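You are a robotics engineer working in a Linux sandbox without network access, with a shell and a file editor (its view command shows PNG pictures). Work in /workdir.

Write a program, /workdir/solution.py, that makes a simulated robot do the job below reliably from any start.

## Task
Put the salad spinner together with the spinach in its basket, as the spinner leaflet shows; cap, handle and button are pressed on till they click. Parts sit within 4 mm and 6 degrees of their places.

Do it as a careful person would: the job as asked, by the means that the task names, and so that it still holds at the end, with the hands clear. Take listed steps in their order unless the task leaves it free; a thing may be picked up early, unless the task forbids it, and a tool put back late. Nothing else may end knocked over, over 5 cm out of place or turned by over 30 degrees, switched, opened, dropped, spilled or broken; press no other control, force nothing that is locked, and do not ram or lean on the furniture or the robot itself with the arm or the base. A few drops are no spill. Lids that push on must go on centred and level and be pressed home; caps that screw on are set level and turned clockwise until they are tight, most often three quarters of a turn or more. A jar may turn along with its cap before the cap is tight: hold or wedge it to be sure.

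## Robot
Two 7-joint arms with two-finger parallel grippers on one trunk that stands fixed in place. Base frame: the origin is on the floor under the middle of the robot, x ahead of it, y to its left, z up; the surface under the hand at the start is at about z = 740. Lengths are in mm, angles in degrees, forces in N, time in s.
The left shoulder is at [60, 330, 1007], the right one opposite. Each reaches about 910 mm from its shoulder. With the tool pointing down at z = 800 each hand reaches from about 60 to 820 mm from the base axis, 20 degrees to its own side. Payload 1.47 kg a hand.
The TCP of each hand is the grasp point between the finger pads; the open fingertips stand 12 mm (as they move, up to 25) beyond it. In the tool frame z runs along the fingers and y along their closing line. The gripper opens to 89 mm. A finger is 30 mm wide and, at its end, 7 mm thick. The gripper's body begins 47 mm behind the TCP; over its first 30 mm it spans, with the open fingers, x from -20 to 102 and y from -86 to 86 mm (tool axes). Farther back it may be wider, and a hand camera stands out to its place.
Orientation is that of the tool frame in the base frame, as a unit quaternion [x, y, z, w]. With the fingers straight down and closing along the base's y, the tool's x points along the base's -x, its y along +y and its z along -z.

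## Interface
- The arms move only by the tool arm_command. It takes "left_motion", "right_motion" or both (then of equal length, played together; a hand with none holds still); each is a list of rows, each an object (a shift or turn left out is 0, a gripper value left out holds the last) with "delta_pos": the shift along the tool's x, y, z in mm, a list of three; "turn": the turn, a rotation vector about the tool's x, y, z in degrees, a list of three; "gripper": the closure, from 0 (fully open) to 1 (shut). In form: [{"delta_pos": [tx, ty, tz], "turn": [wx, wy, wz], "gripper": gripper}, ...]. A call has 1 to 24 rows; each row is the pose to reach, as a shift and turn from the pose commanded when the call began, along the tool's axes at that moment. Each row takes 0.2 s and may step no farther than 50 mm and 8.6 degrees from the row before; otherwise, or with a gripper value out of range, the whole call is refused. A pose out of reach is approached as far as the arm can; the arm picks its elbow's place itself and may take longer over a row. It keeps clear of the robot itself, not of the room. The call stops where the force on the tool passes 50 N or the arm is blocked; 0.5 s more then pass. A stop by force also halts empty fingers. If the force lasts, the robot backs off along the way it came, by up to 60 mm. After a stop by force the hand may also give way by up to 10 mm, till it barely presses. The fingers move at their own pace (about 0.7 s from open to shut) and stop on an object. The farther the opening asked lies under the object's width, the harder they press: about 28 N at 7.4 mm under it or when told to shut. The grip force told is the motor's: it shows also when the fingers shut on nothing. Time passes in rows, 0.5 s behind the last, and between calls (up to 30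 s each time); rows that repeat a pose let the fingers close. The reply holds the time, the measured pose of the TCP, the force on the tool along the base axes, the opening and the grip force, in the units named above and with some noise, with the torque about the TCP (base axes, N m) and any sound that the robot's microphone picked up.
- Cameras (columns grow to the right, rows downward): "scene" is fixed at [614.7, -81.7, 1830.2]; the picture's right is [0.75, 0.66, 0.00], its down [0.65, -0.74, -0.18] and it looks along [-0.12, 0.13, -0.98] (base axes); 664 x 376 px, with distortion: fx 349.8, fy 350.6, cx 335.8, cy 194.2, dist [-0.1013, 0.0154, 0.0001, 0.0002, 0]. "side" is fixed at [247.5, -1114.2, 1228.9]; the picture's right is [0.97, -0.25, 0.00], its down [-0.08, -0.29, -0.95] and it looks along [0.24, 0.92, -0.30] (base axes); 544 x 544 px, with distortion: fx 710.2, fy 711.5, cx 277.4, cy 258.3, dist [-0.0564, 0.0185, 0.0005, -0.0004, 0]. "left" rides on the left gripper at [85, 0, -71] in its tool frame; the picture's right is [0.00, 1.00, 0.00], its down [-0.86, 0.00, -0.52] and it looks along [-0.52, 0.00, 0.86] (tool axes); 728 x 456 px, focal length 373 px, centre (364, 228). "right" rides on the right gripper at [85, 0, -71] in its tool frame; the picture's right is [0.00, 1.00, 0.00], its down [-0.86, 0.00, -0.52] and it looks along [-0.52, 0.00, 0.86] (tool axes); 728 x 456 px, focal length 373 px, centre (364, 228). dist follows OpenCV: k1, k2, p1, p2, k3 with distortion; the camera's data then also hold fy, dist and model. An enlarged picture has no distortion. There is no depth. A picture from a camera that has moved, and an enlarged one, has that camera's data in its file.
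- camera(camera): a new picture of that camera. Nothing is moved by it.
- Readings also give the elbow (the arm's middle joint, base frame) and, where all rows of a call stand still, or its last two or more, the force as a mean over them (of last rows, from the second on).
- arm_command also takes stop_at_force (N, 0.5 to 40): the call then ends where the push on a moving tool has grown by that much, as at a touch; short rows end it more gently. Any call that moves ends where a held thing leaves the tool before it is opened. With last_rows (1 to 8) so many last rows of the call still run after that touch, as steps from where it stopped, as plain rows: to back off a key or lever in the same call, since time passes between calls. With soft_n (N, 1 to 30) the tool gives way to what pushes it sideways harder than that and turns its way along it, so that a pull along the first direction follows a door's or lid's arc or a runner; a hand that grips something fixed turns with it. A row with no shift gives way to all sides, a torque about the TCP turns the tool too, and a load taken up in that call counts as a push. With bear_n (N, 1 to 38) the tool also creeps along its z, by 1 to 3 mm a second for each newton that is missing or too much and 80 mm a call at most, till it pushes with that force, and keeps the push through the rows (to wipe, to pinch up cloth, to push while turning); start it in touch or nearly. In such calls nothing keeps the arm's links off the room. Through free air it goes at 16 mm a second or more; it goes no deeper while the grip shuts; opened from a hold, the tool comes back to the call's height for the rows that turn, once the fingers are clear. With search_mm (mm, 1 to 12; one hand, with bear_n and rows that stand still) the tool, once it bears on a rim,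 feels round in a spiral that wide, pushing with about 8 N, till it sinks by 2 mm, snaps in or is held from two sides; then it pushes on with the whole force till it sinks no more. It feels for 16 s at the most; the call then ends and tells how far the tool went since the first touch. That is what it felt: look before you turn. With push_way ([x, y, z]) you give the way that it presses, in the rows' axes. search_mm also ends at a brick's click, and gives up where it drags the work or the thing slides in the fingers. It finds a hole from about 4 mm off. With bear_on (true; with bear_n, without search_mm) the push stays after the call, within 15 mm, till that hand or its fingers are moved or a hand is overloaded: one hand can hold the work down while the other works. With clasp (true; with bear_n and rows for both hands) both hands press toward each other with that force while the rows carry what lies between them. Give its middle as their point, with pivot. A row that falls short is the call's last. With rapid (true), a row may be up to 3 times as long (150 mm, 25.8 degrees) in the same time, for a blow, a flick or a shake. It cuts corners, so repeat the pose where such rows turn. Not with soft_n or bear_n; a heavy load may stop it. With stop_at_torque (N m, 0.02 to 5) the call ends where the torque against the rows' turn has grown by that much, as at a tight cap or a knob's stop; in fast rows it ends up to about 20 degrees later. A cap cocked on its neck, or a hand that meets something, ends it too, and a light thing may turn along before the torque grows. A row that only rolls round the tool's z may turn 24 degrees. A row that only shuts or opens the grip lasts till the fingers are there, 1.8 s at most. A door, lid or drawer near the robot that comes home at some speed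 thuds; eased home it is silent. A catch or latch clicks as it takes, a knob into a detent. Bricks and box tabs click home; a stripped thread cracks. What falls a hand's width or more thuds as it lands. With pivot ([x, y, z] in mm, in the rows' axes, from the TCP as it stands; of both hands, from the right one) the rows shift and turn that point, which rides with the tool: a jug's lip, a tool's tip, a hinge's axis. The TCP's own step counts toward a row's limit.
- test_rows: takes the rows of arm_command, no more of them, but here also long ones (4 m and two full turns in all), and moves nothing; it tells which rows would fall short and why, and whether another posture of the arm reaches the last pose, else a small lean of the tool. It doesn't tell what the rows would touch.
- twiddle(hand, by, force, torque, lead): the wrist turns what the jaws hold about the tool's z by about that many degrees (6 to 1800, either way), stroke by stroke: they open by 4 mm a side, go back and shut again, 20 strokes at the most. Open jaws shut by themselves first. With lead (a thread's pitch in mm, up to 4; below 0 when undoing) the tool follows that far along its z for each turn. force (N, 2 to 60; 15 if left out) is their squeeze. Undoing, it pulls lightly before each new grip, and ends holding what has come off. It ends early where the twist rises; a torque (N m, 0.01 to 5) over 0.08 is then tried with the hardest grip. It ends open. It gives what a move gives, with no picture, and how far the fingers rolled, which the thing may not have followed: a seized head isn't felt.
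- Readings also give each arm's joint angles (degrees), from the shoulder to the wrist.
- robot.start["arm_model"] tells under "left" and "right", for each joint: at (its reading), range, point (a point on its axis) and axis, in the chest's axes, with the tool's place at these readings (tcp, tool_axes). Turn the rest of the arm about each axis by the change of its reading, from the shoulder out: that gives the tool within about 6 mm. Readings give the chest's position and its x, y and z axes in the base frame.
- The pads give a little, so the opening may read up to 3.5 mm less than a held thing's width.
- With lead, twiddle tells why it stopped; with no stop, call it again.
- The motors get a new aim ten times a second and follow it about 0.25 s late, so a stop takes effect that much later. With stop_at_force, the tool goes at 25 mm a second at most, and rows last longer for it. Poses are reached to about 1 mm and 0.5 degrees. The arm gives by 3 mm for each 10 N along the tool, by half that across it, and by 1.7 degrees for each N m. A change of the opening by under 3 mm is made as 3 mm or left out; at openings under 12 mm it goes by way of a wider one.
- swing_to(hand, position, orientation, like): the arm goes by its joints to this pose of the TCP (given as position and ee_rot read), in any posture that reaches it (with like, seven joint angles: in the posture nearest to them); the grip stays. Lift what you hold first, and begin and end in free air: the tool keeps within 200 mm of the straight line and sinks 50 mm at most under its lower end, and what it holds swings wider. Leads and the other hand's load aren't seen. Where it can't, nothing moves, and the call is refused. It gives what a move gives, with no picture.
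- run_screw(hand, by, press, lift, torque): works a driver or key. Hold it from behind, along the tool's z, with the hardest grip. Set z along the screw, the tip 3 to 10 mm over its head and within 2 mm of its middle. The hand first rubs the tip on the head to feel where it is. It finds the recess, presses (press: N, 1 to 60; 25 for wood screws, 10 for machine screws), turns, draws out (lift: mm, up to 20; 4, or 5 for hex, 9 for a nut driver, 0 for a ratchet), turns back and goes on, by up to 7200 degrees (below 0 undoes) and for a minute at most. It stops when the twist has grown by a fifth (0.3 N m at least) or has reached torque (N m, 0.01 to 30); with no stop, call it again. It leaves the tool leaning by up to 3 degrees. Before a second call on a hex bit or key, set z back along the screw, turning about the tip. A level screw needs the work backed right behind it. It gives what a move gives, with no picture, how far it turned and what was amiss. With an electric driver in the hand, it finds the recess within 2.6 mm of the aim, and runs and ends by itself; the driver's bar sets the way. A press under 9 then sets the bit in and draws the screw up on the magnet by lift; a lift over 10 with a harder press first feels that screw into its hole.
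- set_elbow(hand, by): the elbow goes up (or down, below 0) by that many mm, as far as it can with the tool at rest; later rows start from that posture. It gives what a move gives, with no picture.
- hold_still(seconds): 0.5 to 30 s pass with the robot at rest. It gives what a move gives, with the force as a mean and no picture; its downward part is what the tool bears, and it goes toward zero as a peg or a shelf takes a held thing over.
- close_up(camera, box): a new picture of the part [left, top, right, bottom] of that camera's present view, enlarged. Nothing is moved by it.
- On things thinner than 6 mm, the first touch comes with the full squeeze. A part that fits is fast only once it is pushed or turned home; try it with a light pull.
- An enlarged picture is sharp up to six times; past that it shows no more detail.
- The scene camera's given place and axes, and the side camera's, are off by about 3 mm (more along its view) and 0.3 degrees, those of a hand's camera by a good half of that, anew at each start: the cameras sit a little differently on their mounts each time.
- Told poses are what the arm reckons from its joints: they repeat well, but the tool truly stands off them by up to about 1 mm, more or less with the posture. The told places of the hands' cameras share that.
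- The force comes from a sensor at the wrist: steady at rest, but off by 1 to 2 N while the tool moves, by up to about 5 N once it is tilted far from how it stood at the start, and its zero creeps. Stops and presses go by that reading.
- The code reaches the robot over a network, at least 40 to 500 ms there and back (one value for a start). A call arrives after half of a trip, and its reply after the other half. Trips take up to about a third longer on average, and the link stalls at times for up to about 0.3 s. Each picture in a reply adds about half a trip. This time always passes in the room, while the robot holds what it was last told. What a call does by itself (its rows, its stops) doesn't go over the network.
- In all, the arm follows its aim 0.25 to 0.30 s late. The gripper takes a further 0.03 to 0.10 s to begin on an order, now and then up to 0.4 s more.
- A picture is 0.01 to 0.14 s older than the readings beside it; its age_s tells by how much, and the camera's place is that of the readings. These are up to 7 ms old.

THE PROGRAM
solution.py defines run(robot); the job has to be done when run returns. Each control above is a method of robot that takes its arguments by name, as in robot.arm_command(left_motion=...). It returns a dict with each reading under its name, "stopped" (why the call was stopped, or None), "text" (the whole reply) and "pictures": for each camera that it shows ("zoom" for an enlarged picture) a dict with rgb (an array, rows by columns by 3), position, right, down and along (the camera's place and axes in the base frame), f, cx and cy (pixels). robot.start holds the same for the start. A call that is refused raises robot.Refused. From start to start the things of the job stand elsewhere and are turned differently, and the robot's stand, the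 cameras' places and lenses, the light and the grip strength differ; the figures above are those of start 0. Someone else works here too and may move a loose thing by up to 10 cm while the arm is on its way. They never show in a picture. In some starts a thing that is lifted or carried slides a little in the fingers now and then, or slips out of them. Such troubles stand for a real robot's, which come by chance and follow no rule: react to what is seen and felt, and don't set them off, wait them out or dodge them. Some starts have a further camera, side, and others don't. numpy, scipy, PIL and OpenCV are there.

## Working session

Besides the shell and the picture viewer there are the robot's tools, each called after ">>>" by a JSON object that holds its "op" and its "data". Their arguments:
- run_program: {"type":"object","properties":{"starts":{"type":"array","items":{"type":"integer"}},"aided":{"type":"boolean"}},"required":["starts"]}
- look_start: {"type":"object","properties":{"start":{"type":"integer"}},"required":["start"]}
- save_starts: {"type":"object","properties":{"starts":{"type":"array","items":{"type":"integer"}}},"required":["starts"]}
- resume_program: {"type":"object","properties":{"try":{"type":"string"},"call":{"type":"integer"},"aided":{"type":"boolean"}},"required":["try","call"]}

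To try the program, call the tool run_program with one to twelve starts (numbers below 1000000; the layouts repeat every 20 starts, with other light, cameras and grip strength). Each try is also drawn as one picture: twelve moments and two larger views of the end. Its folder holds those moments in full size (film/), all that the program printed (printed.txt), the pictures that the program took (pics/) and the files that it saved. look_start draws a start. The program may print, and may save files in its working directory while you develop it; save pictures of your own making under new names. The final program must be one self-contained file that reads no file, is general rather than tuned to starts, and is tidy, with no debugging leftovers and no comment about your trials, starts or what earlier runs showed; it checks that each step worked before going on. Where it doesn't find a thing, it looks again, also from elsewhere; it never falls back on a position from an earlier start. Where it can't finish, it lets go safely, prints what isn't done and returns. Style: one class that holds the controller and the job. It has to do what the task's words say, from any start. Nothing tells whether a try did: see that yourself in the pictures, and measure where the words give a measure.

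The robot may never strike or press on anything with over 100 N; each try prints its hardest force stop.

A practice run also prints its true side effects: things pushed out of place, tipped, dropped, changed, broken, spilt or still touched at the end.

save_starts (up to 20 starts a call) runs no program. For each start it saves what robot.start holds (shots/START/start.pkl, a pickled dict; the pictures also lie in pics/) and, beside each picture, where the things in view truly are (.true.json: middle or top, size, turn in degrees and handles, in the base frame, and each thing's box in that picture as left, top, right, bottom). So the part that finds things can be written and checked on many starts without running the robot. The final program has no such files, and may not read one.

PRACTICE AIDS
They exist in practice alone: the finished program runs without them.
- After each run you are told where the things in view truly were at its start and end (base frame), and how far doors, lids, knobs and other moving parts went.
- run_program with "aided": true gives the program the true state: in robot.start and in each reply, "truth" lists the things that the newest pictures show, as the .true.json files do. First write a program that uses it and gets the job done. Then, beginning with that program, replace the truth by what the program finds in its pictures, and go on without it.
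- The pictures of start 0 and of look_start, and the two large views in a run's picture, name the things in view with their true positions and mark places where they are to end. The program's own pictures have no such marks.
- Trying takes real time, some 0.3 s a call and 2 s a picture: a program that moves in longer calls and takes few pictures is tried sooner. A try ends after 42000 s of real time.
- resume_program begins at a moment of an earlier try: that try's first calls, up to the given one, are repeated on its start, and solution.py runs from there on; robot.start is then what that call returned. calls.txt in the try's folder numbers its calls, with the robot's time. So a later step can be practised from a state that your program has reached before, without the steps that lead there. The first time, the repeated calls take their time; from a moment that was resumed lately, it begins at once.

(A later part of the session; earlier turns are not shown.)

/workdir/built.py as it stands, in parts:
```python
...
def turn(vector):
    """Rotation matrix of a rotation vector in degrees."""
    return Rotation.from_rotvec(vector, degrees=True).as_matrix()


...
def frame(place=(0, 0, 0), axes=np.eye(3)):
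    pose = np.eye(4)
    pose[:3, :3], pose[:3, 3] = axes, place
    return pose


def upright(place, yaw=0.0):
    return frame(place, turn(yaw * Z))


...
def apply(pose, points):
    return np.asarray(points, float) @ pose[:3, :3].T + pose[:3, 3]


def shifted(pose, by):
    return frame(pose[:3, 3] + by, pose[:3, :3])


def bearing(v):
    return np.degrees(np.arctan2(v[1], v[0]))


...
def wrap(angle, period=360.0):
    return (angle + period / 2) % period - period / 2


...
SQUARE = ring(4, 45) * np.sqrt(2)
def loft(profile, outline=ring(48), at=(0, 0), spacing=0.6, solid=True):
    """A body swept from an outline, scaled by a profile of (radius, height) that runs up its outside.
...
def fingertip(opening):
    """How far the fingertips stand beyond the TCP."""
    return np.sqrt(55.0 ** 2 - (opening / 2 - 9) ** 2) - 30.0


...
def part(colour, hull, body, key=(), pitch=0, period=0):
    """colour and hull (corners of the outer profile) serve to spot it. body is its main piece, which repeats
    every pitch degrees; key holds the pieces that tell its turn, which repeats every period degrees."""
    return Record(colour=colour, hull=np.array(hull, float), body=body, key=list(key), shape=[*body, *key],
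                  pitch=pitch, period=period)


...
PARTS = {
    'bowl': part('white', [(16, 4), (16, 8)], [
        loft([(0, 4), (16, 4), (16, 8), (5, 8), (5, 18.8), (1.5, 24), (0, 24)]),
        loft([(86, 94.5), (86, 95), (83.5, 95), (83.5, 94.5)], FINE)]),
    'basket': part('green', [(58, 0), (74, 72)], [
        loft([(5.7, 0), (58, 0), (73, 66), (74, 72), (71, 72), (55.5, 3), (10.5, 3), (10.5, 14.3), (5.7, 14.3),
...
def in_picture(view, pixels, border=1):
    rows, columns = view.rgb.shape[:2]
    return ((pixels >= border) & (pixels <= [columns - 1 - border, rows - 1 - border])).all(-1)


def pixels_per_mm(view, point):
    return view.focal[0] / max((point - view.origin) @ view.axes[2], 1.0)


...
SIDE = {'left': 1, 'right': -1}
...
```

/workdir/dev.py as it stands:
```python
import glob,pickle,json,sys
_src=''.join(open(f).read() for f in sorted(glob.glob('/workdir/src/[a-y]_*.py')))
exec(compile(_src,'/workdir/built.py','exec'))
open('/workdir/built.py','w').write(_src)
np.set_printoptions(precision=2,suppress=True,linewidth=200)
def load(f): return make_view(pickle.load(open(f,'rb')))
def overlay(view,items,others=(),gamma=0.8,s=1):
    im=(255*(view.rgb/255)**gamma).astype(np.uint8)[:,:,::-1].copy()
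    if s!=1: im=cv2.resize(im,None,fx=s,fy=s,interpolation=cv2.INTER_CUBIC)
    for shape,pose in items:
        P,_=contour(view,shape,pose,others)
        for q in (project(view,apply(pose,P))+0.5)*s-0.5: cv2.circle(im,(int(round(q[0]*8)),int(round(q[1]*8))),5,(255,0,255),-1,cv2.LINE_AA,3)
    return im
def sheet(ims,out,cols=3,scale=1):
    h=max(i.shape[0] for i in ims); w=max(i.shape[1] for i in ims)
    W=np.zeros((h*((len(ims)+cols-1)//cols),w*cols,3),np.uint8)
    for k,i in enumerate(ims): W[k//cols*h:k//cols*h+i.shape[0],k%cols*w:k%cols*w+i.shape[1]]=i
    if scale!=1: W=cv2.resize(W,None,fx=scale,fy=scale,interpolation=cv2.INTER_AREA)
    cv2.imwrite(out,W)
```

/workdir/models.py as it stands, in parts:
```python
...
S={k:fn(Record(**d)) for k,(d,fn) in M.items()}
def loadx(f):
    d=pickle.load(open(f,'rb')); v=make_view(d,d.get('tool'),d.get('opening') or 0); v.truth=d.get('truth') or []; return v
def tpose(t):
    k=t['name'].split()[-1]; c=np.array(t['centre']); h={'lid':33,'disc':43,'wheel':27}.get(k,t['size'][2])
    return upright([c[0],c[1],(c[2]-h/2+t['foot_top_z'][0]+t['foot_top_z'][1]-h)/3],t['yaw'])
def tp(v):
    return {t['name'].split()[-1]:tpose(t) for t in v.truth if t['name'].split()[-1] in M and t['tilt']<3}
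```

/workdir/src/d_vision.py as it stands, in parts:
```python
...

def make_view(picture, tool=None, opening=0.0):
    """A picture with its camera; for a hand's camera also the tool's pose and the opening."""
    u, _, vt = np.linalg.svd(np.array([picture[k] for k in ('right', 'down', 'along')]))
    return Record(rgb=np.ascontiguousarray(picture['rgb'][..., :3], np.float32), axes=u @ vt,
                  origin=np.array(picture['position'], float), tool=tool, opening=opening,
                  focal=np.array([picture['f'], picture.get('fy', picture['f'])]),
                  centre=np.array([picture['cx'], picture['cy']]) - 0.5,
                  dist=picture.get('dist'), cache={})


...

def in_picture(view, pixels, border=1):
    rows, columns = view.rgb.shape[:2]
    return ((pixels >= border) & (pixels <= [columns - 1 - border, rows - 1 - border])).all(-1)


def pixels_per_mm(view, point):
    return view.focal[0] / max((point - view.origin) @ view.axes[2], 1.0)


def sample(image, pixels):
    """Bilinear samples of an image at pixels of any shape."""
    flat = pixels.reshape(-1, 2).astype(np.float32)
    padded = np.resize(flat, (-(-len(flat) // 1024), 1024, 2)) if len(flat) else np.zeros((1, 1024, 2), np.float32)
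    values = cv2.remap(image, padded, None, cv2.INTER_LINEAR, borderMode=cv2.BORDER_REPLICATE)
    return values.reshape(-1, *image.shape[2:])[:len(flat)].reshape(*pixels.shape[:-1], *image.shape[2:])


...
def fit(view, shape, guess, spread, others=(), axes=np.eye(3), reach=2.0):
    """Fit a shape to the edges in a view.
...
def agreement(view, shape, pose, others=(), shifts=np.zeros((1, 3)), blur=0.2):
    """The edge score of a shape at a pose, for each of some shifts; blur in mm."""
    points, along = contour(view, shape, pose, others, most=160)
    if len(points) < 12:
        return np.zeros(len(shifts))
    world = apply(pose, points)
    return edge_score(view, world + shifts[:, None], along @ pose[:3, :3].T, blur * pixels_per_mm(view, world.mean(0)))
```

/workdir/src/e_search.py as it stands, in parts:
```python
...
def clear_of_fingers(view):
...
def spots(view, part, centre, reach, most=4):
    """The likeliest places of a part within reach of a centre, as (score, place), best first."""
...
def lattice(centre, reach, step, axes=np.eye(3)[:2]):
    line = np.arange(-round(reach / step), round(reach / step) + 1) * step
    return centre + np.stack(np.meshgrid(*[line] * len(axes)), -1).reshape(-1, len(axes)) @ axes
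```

View /workdir/v.png

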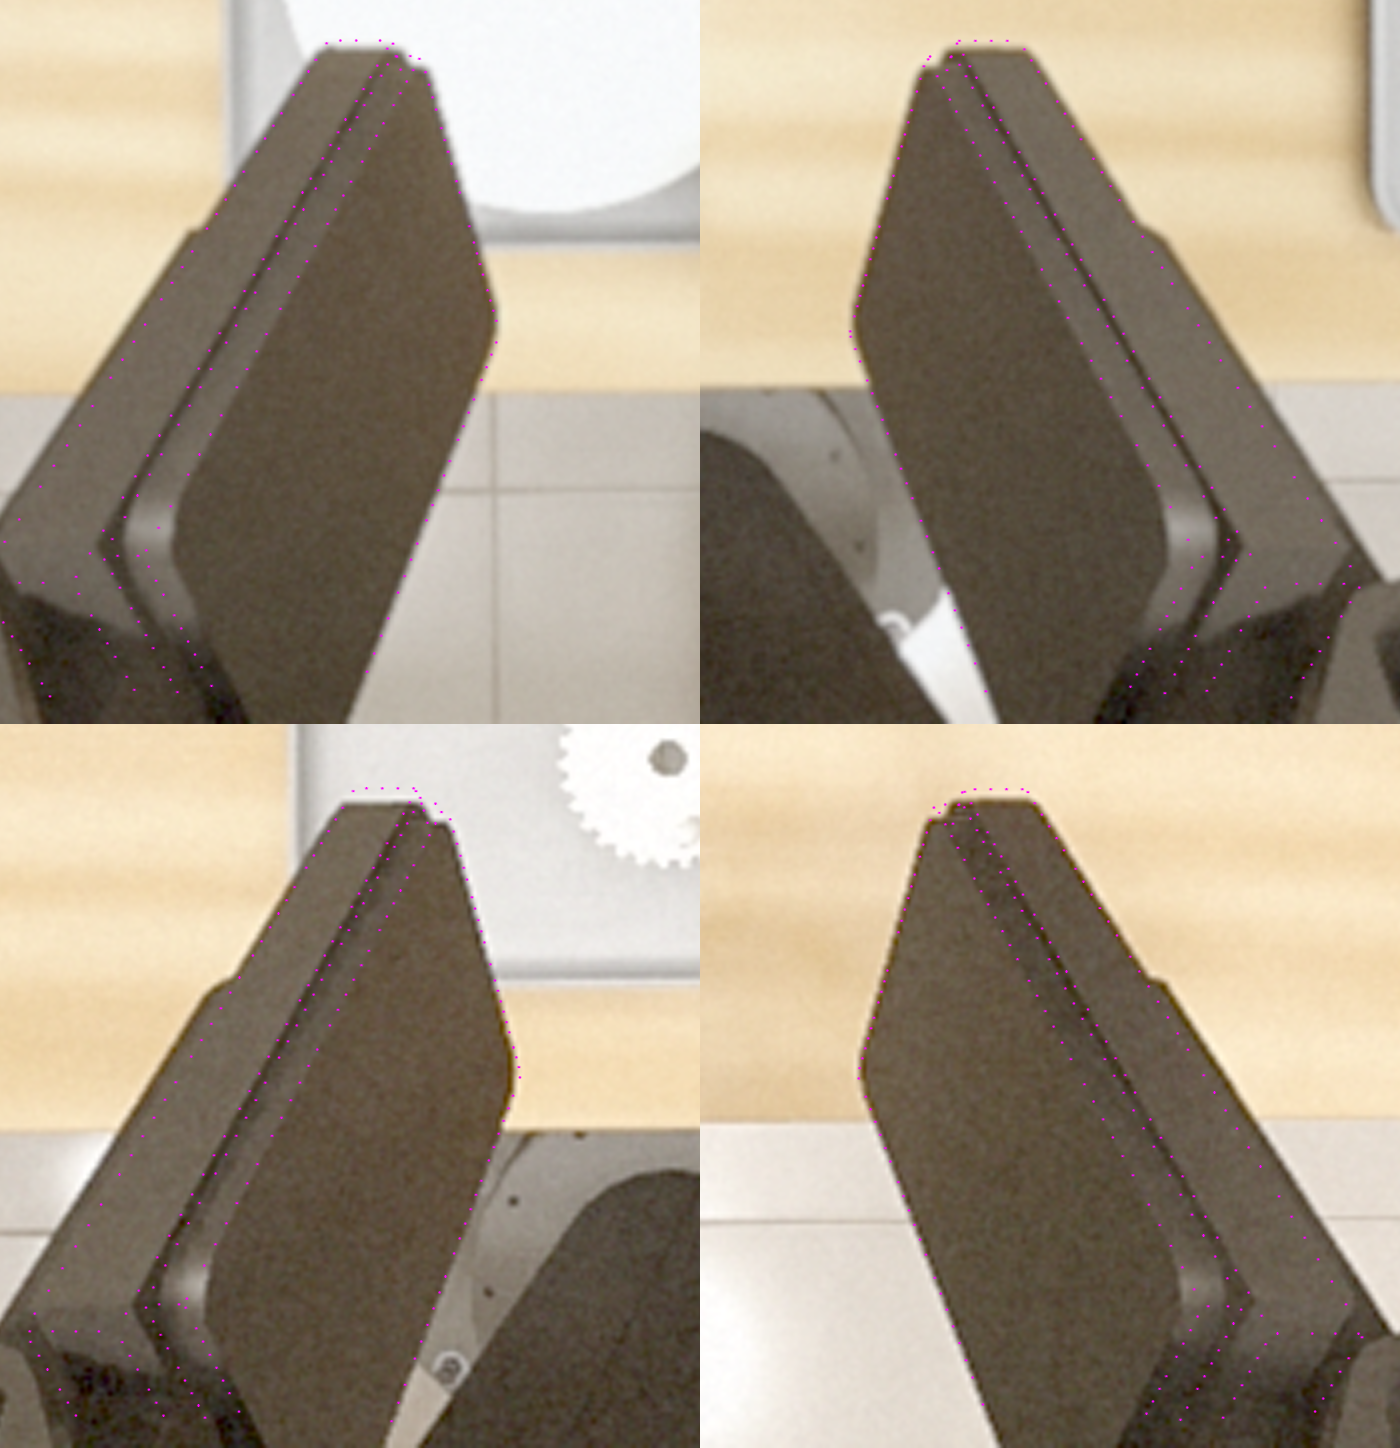

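```bash
cd /workdir && python3 - <<'E'
s=open('src/d_vision.py').read()
old=s[s.index("def make_view"):s.index("def in_picture")]
new='''def make_view(picture, tool, opening, shift=np.zeros(3), balance=np.ones(3)):
    """A hand camera's picture with the hand's state. shift corrects the camera's place, in its own axes,
    and balance the colours."""
    u, _, vt = np.linalg.svd(np.array([picture[k] for k in ('right', 'down', 'along')]))
    return Record(rgb=np.float32(picture['rgb'][..., :3] * balance), axes=u @ vt,
                  origin=picture['position'] + shift @ u @ vt, tool=tool, opening=opening,
                  focal=picture['f'], centre=np.array([picture['cx'], picture['cy']]) - 0.5, cache={})


def project(view, points):
    local = (points - view.origin) @ view.axes.T
    return local[..., :2] / np.maximum(local[..., 2:], 1.0) * view.focal + view.centre


'''
s=s.replace(old,new).replace("view.focal[0] /","view.focal /")
open('src/d_vision.py','w').write(s)
s=open('src/e_search.py').read()
s+='''

def colour_balance(view):
    """Gains that make the palest things in a view, short of glare, neutral."""
    pixels = view.rgb[(view.rgb.max(2) < 250) & (clear_of_fingers(view) > 0)]
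    paleness = pixels.min(1)
    pale = np.median(pixels[paleness >= np.percentile(paleness, 88)], 0)
    return np.clip(pale.mean() / pale, 0.75, 1.3)


def camera_shift(view):
    """Where the camera truly sits, from where it sees the fingers: a shift in its own axes."""
    half, tip = view.opening / 2, fingertip(view.opening)
    fingers = [loft([(0, tip - length), (1, tip - length), (1, tip - inset), (0, tip - inset)],
                    SQUARE * [width / 2, thickness / 2], at=(0, side * (half + middle)))
               for width, thickness, middle, length, inset in FINGER_LAYERS for side in (1, -1)]
    bare = Record(**{**vars(view), 'tool': None})
    guess = best_shift(bare, fingers, [view.tool], lattice(np.zeros(3), 5, 1, view.axes))
    seen = fit(bare, fingers, guess, [2, 2, 3, 0, 0, 0], axes=view.axes.T, reach=1.5)
    return view.axes @ (view.tool - seen)[:3, 3] * (agreement(bare, fingers, seen)[0] > 0.25)


FINGER_LAYERS = [(29, 2, 1, 38, 0.5), (31, 4.5, 4.25, 40, 0)]


def best_shift(view, shape, poses, shifts, others=(), blur=0.6):
    """Of some poses, each under some shifts, the one that best agrees with the view."""
    scores = np.array([agreement(view, shape, pose, others, shifts, blur) for pose in poses])
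    pose, shift = np.unravel_index(scores.argmax(), scores.shape)
    return shifted(poses[pose], shifts[shift])


def spun(pose, angles):
    return [pose @ upright(np.zeros(3), angle) for angle in angles]


def measure(view, part, guesses, shifts, spread, others=(), axes=np.eye(3), turn_known=True):
    """A part's pose and its edge score. The search starts from each guess under each shift."""
    if not turn_known and part.pitch:
        guesses = [pose for guess in guesses for pose in spun(guess, np.arange(0, part.pitch, part.pitch / 6))]
    shape = part.shape if turn_known else part.body
    pose = best_shift(view, shape, guesses, shifts, others)
    if part.key and not turn_known:
        pose = fit(view, shape, pose, spread, others, axes)
        turns = spun(pose, np.arange(0, part.period, part.pitch or 3))
        pose = best_shift(view, part.key, turns, np.zeros((1, 3)), [*others, (part.body, pose)], blur=0.4)
    pose = fit(view, part.shape, pose, spread, others, axes)
    return pose, agreement(view, part.shape, pose, others)[0]
'''
open('src/e_search.py','w').write(s)
s=open('models.py').read()
s=s.replace("v=make_view(d,d.get('tool'),d.get('opening') or 0);","v=make_view(d,d.get('tool'),d.get('opening') or 0,**kw);").replace("def loadx(f)","def loadx(f,**kw)")
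open('models.py','w').write(s)
E
cat > t10.py <<'E'
from models import *
import time,collections
def lying(p,yaw): 
    R=turn(yaw*Z)@turn(84*Y); return frame(p+[0,0,10.8]-R@[0,0,18],R)
def runviews(r,cal=True):
    fs=sorted(glob.glob(r+'/*.pkl')); C={}
    for h,f in zip(SIDE,fs):
        v=loadx(f); C[h]=dict(shift=camera_shift(v)*cal,balance=colour_balance(v))
    over=[loadx(f,**C[h]) for h,f in zip(SIDE,fs)]
    T={(t['name'],tuple(t['centre'])):t for v in over for t in v.truth}
    Z_=[]
    for f in fs[2:-2]:
        v=loadx(f); h='left' if v.origin[1]>0 else 'right'; Z_.append((f[:-4].split('_')[-1],h,loadx(f,**C[h])))
    return over,list(T.values()),Z_,C
if __name__=='__main__':
  E=collections.defaultdict(list); ims=[]
  for r in sorted(glob.glob('runs/015_*')):
    over,T,Z_,C=runviews(r,int(sys.argv[1]))
    for k,h,v in Z_:
        if len(sys.argv)>2 and k not in sys.argv[2:]: continue
        c=v.origin+v.axes.T@np.array([*((np.array([363.5,227.5])-v.centre)/v.focal),1])*430
        t=min((t for t in T if t['name'].endswith(k)),key=lambda t:np.linalg.norm((t['centre']-c)[:2])); P=tpose(t); P[2,3]=round(P[2,3]/4)*4
        if sample(clear_of_fingers(v),project(v,P[:3,3])[None])[0]<.5: continue
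        t0=time.time(); p=PARTS[k]
        sc,g=spots(v,p,np.array([*P[:2,3]+[4,-3],740 if k=='bowl' else 744]),12,1)[0]
        if k=='spinach': pose,s=upright(g),sc
        elif k=='handle':
            pose,s=measure(v,p,[lying(g,y) for y in range(0,360,15)],lattice(np.zeros(3),6,1),[2,2,1,2,2,8]); pose=frame(apply(pose,[0,0,18]),upright(g,bearing(pose[:3,2])-180)[:3,:3]); P[2,3]=754.8
        else: pose,s=measure(v,p,[upright(g)],lattice(np.zeros(3),4,1),[2,2,3,.3,.3,5 if p.period else 0],turn_known=False)
        e=[*(pose-P)[:3,3],wrap(bearing(pose[:3,0])-t['yaw'],p.period or 360) if p.period or k=='handle' else 0,s,sc,np.linalg.norm((g-P[:3,3])[:2]),time.time()-t0]
        E[k].append(e)
        if np.linalg.norm(e[:2])>3.5 or abs(e[3])>4 or s<0.4: print(r,k,np.array(e)); ims.append(overlay(v,[(p.shape,pose)]))
  for k,e in E.items(): e=np.array(e); print('%8s'%k,len(e),'mean',e.mean(0),'sd',e.std(0)[:4],'min',e.min(0)[4:6])
  if ims: sheet(ims[:12],'v.png',3,0.7)
E
python3 t10.py 0 | tail -10; python3 t10.py 1
```

```text
runs/015_start100 spinach [ 3.71  3.55 -0.    0.    0.88  0.88  5.14  0.  ]
runs/015_start100 spinach [ 2.2   3.16 -0.    0.    0.86  0.86  3.85  0.01]
runs/015_start101 spinach [ 0.19  4.31 -0.    0.    0.86  0.86  4.32  0.  ]
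runs/015_start101 wheel [-3.59  1.71 -1.62  0.06  0.62  1.    3.58  0.26]
runs/015_start102 spinach [0.22 3.72 0.   0.   0.94 0.94 3.73 0.  ]
runs/015_start102 disc [-1.04  3.58 -1.77  3.02  0.8   1.    5.47  0.21]
runs/015_start104 gear [ 3.56 -3.2   0.24  0.06  0.67  0.96  5.39  0.17]
runs/015_start104 cap [ 3.83 -3.08 -1.2   0.    0.89  0.9   4.18  0.08]
runs/015_start104 button [ 3.3  -3.26 -1.12  0.    0.86  1.    5.43  0.08]
runs/015_start100 spinach [3.02 1.85 0.   0.   0.87 0.87 3.54 0.  ]Traceback (most recent call last):
  File "/workdir/t10.py", line 25, in <module>
    sc,g=spots(v,p,np.array([*P[:2,3]+[4,-3],740 if k=='bowl' else 744]),12,1)[0]
         ~~~~~~~~~~~~~~~~~~~~~~~~~~~~~~~~~~~~~~~~~~~~~~~~~~~~~~~~~~~~~~~~~~~~~^^^
IndexError: list index out of range
Traceback (most recent call last):
  File "/workdir/t10.py", line 25, in <module>
    sc,g=spots(v,p,np.array([*P[:2,3]+[4,-3],740 if k=='bowl' else 744]),12,1)[0]
         ~~~~~~~~~~~~~~~~~~~~~~~~~~~~~~~~~~~~~~~~~~~~~~~~~~~~~~~~~~~~~~~~~~~~~^^^
IndexError: list index out of range
```

```bash
cd /workdir && sed -i 's/if sample(clear_of_fingers(v),project(v,P\[:3,3\])\[None\])\[0\]<.5: continue/if sample(clear_of_fingers(v),project(v,P[:3,3])[None])[0]<.5 or not in_picture(v,project(v,P[:3,3]),20): continue/; s/np.linalg.norm(e\[:2\])>3.5/np.linalg.norm(e[:2])>4.5/' t10.py; python3 t10.py 0 | tail -10; python3 t10.py 1
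```

```text
runs/015_start100 spinach [ 3.71  3.55 -0.    0.    0.88  0.88  5.14  0.01]
runs/015_start104 gear [ 3.56 -3.2   0.24  0.06  0.67  0.96  5.39  0.18]
runs/015_start104 cap [ 3.83 -3.08 -1.2   0.    0.89  0.9   4.18  0.09]
runs/015_start104 button [ 3.3  -3.26 -1.12  0.    0.86  1.    5.43  0.08]Traceback (most recent call last):
  File "/workdir/t10.py", line 25, in <module>
    sc,g=spots(v,p,np.array([*P[:2,3]+[4,-3],740 if k=='bowl' else 744]),12,1)[0]
         ~~~~~~~~~~~~~~~~~~~~~~~~~~~~~~~~~~~~~~~~~~~~~~~~~~~~~~~~~~~~~~~~~~~~~^^^
IndexError: list index out of range
Traceback (most recent call last):
  File "/workdir/t10.py", line 25, in <module>
    sc,g=spots(v,p,np.array([*P[:2,3]+[4,-3],740 if k=='bowl' else 744]),12,1)[0]
         ~~~~~~~~~~~~~~~~~~~~~~~~~~~~~~~~~~~~~~~~~~~~~~~~~~~~~~~~~~~~~~~~~~~~~^^^
IndexError: list index out of range
```

```bash
cd /workdir && sed -i 's/^        sc,g=spots(\(.*\))\[0\]/        sp=spots(\1)\n        if not sp: print("none",r,k); continue\n        sc,g=sp[0]/' t10.py; python3 t10.py 0 | tail -10; python3 t10.py 1
```

```text
    bowl 11 mean [ 0.06 -0.06  0.06  0.    0.65  0.99  2.81  0.1 ] sd [1.55 1.99 1.35 0.  ] min [0.61 0.9 ]
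  basket 12 mean [-0.19 -0.07 -0.19  0.    0.71  0.84  3.45  0.13] sd [1.39 2.   1.84 0.  ] min [0.66 0.72]
 spinach 35 mean [-0.02  0.09  0.23  0.    0.88  0.88  2.96  0.  ] sd [1.98 2.69 0.93 0.  ] min [0.73 0.73]
    disc 12 mean [-0.28  0.05 -0.72 -0.66  0.8   0.99  2.9   0.22] sd [1.36 2.29 2.09 1.85] min [0.75 0.93]
     lid 12 mean [0.24 0.17 0.36 0.13 0.83 0.94 3.22 0.56] sd [1.54 1.23 1.7  0.35] min [0.81 0.72]
    gear 12 mean [ 0.37 -0.09 -1.45 -0.09  0.71  0.83  1.83  0.17] sd [1.6  1.26 1.57 0.37] min [0.61 0.5 ]
   wheel 11 mean [-0.15  1.04 -2.36 -0.07  0.68  0.98  1.95  0.28] sd [1.98 1.28 1.93 0.22] min [0.56 0.73]
     cap 12 mean [ 0.5  -0.17 -2.31  0.    0.9   0.79  2.08  0.09] sd [1.74 1.34 1.7  0.  ] min [0.86 0.49]
  handle 12 mean [ 0.01  0.34 -0.38 -0.2   0.82  0.57  6.02  0.23] sd [1.6  1.16 0.6  0.47] min [0.67 0.49]
  button 11 mean [ 0.17 -0.19 -2.41  0.    0.89  1.    2.29  0.08] sd [1.8  1.3  1.62 0.  ] min [0.82 0.99]
none runs/015_start105 spinach
runs/015_start109 spinach [-4.69 -1.31  0.    0.    0.74  0.74  4.87  0.  ]
    bowl 11 mean [ 1.13  0.01 -0.98  0.    0.65  0.99  1.69  0.1 ] sd [0.95 0.85 0.83 0.  ] min [0.61 0.9 ]
  basket 12 mean [ 0.77 -0.04 -1.51  0.    0.7   0.85  2.7   0.13] sd [0.91 0.98 0.97 0.  ] min [0.62 0.73]
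 spinach 35 mean [ 0.64 -0.1   0.23  0.    0.88  0.88  2.03  0.01] sd [1.54 1.57 0.93 0.  ] min [0.74 0.74]
    disc 12 mean [ 0.73  0.07 -2.11 -1.11  0.79  0.99  1.92  0.22] sd [0.87 1.15 0.8  1.26] min [0.75 0.93]
     lid 12 mean [ 0.31  0.15 -0.57 -0.01  0.83  0.95  3.37  0.55] sd [0.7  0.93 0.68 0.26] min [0.81 0.74]
    gear 12 mean [ 0.73  0.11 -2.77 -0.09  0.71  0.83  0.97  0.17] sd [0.43 0.95 0.53 0.37] min [0.62 0.49]
   wheel 12 mean [ 0.21  1.18 -3.67 -0.07  0.67  0.96  1.28  0.28] sd [0.82 0.81 0.64 0.21] min [0.57 0.73]
     cap 12 mean [ 0.84  0.06 -3.39  0.    0.9   0.78  1.17  0.09] sd [0.66 0.96 1.04 0.  ] min [0.86 0.46]
  handle 12 mean [ 0.54  0.44 -0.91 -0.24  0.81  0.57  6.7   0.24] sd [0.62 0.94 0.43 0.47] min [0.75 0.49]
  button 11 mean [ 0.55  0.08 -3.65  0.    0.89  1.    1.25  0.08] sd [0.77 0.88 0.85 0.  ] min [0.82 0.97]
```

```bash
cd /workdir && sed -i 's/^FINGER_LAYERS = .*/FINGER_LAYERS = [(29, 2, 1, 39, 1.9), (31, 4.5, 4.25, 41, 1.4)]/' src/e_search.py && cat > t11.py <<'E'
from t10 import *
G=collections.defaultdict(list);B=collections.defaultdict(list);F=collections.defaultdict(list)
for r in sorted(glob.glob('runs/015_*')):
    over,T,Z_,C=runviews(r)
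    bx=[t for t in T if 'bowl' in t['name']][0]['centre'][0]
    for k,p in PARTS.items():
        ts=[np.array(t['centre']) for t in T if t['name'].endswith(k)]
        for v in over:
            sp=spots(v,p,np.array([*v.origin[:2],740 if k=='bowl' else 744]),330,5)
            for rank,(sc,g) in enumerate(sp):
                d=min(np.linalg.norm((g-t)[:2]) for t in ts)
                if d<10: G[k].append((round(float(sc),2),rank))
                else:
                    B[k].append((round(float(sc),2),r[-3:],g[:2].round().astype(int).tolist(),'L' if g[0]>bx+150 else ''))
                    if sc>0.35 and k!='spinach':
                        zs=[z for _,_,z in Z_ if in_picture(z,project(z,g+Z*p.hull[-1,1]),p.hull[:,0].max()*pixels_per_mm(z,g)*0.8)]+[v]
                        z=max(zs,key=lambda z:z.focal)
                        if k=='handle': pose,s=measure(z,p,[lying(g,y) for y in range(0,360,15)],lattice(np.zeros(3),6,1),[2,2,1,2,2,8])
                        else: pose,s=measure(z,p,[upright(g)],lattice(np.zeros(3),4,1),[2,2,1.5,.3,.3,5 if p.period else 0],turn_known=False)
                        F[k].append((round(float(s),2),round(float(sc),2),r[-3:],g[:2].round().astype(int).tolist(),round(z.focal/373,1)))
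for k in PARTS: print(k,len(G[k]),'good',sorted(G[k])[:4],'ranks',max(g[1] for g in G[k]),'\n  bad',sorted(B[k])[::-1][:4],'\n  fit',sorted(F[k])[::-1][:4])
E
python3 t11.py
```

```text
bowl 17 good [(0.89, 0), (0.91, 0), (1.0, 0), (1.0, 0)] ranks 1 
  bad [(1.0, '111', [414, -363], ''), (1.0, '111', [304, -362], ''), (1.0, '109', [601, 257], ''), (1.0, '108', [285, -366], '')] 
  fit [(0.39, 0.7, '100', [773, -1], 1.0), (0.35, 0.75, '100', [762, 269], 1.0), (0.31, 1.0, '108', [285, -366], 1.0), (0.3, 0.8, '105', [526, 201], 6.0)]
basket 12 good [(0.7, 0), (0.72, 0), (0.73, 0), (0.75, 0)] ranks 0 
  bad [(0.84, '117', [532, -170], ''), (0.84, '105', [672, -208], ''), (0.78, '104', [671, -250], ''), (0.76, '106', [589, -250], '')] 
  fit [(0.32, 0.63, '108', [585, -126], 2.3), (0.3, 0.67, '111', [652, -234], 2.3), (0.29, 0.64, '103', [633, -206], 2.3), (0.28, 0.76, '106', [589, -250], 2.3)]
spinach 35 good [(0.66, 2), (0.7, 2), (0.71, 1), (0.71, 2)] ranks 2 
  bad [(0.65, '108', [748, -57], 'L'), (0.63, '108', [746, -61], 'L'), (0.59, '107', [676, -115], 'L'), (0.54, '107', [668, -144], 'L')] 
  fit []
disc 12 good [(0.93, 0), (0.93, 0), (0.95, 0), (1.0, 0)] ranks 0 
  bad [(0.79, '117', [570, 304], ''), (0.77, '102', [571, 305], ''), (0.75, '106', [475, 144], ''), (0.72, '101', [326, -319], '')] 
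  fit [(0.48, 0.65, '117', [415, 73], 2.2), (0.37, 0.52, '101', [658, 248], 2.5), (0.29, 0.48, '104', [773, 312], 1.0), (0.26, 0.79, '117', [570, 304], 2.5)]
lid 12 good [(0.71, 0), (0.77, 0), (0.84, 0), (0.86, 0)] ranks 0 
  bad [(1.0, '102', [572, 307], ''), (0.99, '117', [571, 306], ''), (0.99, '107', [498, 183], ''), (0.93, '100', [633, 307], '')] 
  fit [(0.69, 0.78, '109', [741, 305], 1.0), (0.65, 0.8, '105', [738, 245], 1.0), (0.64, 0.81, '111', [733, 191], 1.0), (0.48, 0.92, '108', [632, 367], 2.5)]
gear 12 good [(0.29, 0), (0.35, 0), (0.46, 0), (0.46, 0)] ranks 0 
  bad [(0.35, '102', [762, 31], 'L'), (0.3, '106', [761, -59], 'L'), (0.26, '108', [763, -69], 'L'), (0.26, '108', [762, -29], 'L')] 
  fit []
wheel 13 good [(0.67, 1), (0.73, 1), (0.97, 0), (1.0, 0)] ranks 1 
  bad [(0.94, '111', [424, -369], ''), (0.92, '106', [291, -373], ''), (0.87, '102', [282, -357], ''), (0.87, '101', [294, -362], '')] 
  fit [(0.23, 0.53, '104', [425, 492], 1.0), (0.21, 0.71, '102', [749, -152], 1.0), (0.21, 0.56, '105', [519, -50], 1.0), (0.18, 0.81, '104', [294, -372], 1.0)]
cap 12 good [(0.5, 0), (0.51, 0), (0.6, 0), (0.61, 0)] ranks 0 
  bad [(0.51, '107', [360, -403], ''), (0.48, '105', [701, -325], ''), (0.46, '107', [445, 265], ''), (0.44, '101', [688, -368], '')] 
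  fit [(0.37, 0.41, '117', [291, 97], 1.0), (0.34, 0.48, '105', [701, -325], 6.0), (0.31, 0.4, '108', [631, -222], 6.0), (0.31, 0.36, '100', [274, 97], 1.0)]
handle 12 good [(0.47, 2), (0.56, 0), (0.58, 0), (0.59, 0)] ranks 2 
  bad [(0.58, '107', [669, -38], 'L'), (0.55, '107', [696, -45], 'L'), (0.55, '102', [740, -16], 'L'), (0.54, '111', [543, 147], '')] 
  fit [(0.49, 0.58, '107', [669, -38], 1.0), (0.45, 0.36, '102', [739, -15], 1.0), (0.43, 0.55, '107', [696, -45], 1.0), (0.42, 0.42, '108', [759, -21], 1.0)]
button 12 good [(0.33, 0), (0.86, 0), (0.9, 0), (0.91, 0)] ranks 0 
  bad [(0.39, '109', [750, -291], ''), (0.38, '117', [749, 38], 'L'), (0.38, '102', [758, 29], 'L'), (0.35, '102', [766, -48], 'L')] 
  fit [(0.14, 0.38, '117', [749, 38], 1.0), (0.13, 0.39, '109', [750, -291], 6.0), (0.11, 0.38, '102', [758, 29], 1.0)]
```

```bash
cd /workdir
cat > t12.py <<'E'
from models import *
rng=np.random.default_rng(0); ims=[]
for g,held,base in (('basket','basket','bowl'),('disc','disc','basket'),('lid','lid','disc')):
  for f in sorted(glob.glob(f'runs/01[0-4]*/*_{g}_hover.pkl')):
    v=loadx(f); P=tp(v)
    if held not in P or base not in P or np.linalg.norm(v.origin-P[base][:3,3])<330: print('skip',f); continue
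    for rep in range(2):
        sh=lattice(np.zeros(3),6,1.2,np.eye(3)); R={}
        for k,o in ((base,held),(held,base)):
            R[k]=measure(v,PARTS[k],[shifted(P[k],rng.normal(0,2,3))],sh,[3,3,3,.3,.3,0],[(PARTS[o].shape,P[o])] if k==base else [])
        e={k:(R[k][0]-P[k])[:3,3] for k in R}
        print(f[5:],'base',e[base],round(R[base][1],2),'held',e[held],round(R[held][1],2),'rel',e[held]-e[base])
    ims.append(overlay(v,[(PARTS[k].shape,R[k][0]) for k in R],[(PARTS[held].shape,R[held][0])]))
sheet(ims[:9],'v.png',3,0.8)
E
python3 t12.py
```

```text
010_start2/03_basket_hover.pkl base [ 2.01  0.9  -1.84] 0.55 held [ 1.52  2.71 -1.98] 0.69 rel [-0.49  1.81 -0.14]
010_start2/03_basket_hover.pkl base [ 2.03  0.87 -1.81] 0.55 held [ 1.51  2.66 -1.96] 0.67 rel [-0.52  1.78 -0.15]
013_start6/02_basket_hover.pkl base [-0.47 -3.09  0.02] 0.57 held [-0.69 -1.47 -0.41] 0.7 rel [-0.22  1.62 -0.43]
013_start6/02_basket_hover.pkl base [-0.48 -2.81 -0.21] 0.57 held [-0.7  -1.09 -0.55] 0.69 rel [-0.22  1.72 -0.34]
014_start10/02_basket_hover.pkl base [ 2.44  3.55 -1.4 ] 0.6 held [ 3.35  3.75 -1.42] 0.7 rel [ 0.91  0.2  -0.03]
014_start10/02_basket_hover.pkl base [ 2.48  3.13 -1.04] 0.6 held [ 3.33  3.19 -1.25] 0.7 rel [ 0.85  0.06 -0.21]
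010_start2/28_disc_hover.pkl base [ 2.16  1.46 -2.14] 0.43 held [ 1.03  1.49 -1.4 ] 0.54 rel [-1.13  0.03  0.74]
010_start2/28_disc_hover.pkl base [ 0.47  8.08 -3.94] 0.38 held [ 1.04  1.63 -1.47] 0.54 rel [ 0.57 -6.45  2.47]
013_start6/06_disc_hover.pkl base [-0.29 -2.89 -0.47] 0.55 held [-0.09 -0.5  -0.42] 0.58 rel [0.2  2.38 0.05]
013_start6/06_disc_hover.pkl base [-0.27 -2.58 -0.7 ] 0.53 held [-0.21 -2.24  0.44] 0.59 rel [0.07 0.34 1.13]
014_start10/06_disc_hover.pkl base [ 2.91  2.07 -1.21] 0.63 held [ 2.52  3.53 -0.72] 0.56 rel [-0.4   1.46  0.48]
014_start10/06_disc_hover.pkl base [ 2.91  2.5  -1.5 ] 0.63 held [ 2.52  3.69 -0.82] 0.56 rel [-0.39  1.19  0.68]
011_start2/04_lid_hover.pkl base [ 1.82 -2.67  3.83] 0.7 held [ 1.78 -0.15  2.48] 0.51 rel [-0.04  2.52 -1.35]
011_start2/04_lid_hover.pkl base [ 1.77 -1.46  2.39] 0.7 held [ 1.78 -0.24  2.43] 0.51 rel [0.01 1.23 0.04]
013_start6/11_lid_hover.pkl base [ 2.01 -0.3   0.44] 0.63 held [2.44 0.09 0.64] 0.51 rel [0.43 0.39 0.2 ]
013_start6/11_lid_hover.pkl base [ 2.01 -0.46  0.29] 0.62 held [2.45 0.03 0.61] 0.51 rel [0.45 0.49 0.32]
014_start10/11_lid_hover.pkl base [ 0.6  -3.36 -1.49] 0.71 held [ 0.54 -2.57 -0.05] 0.51 rel [-0.06  0.79  1.44]
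014_start10/11_lid_hover.pkl base [ 0.66 -4.21  0.48] 0.73 held [ 0.55 -2.77 -0.17] 0.5 rel [-0.11  1.44 -0.65]
```

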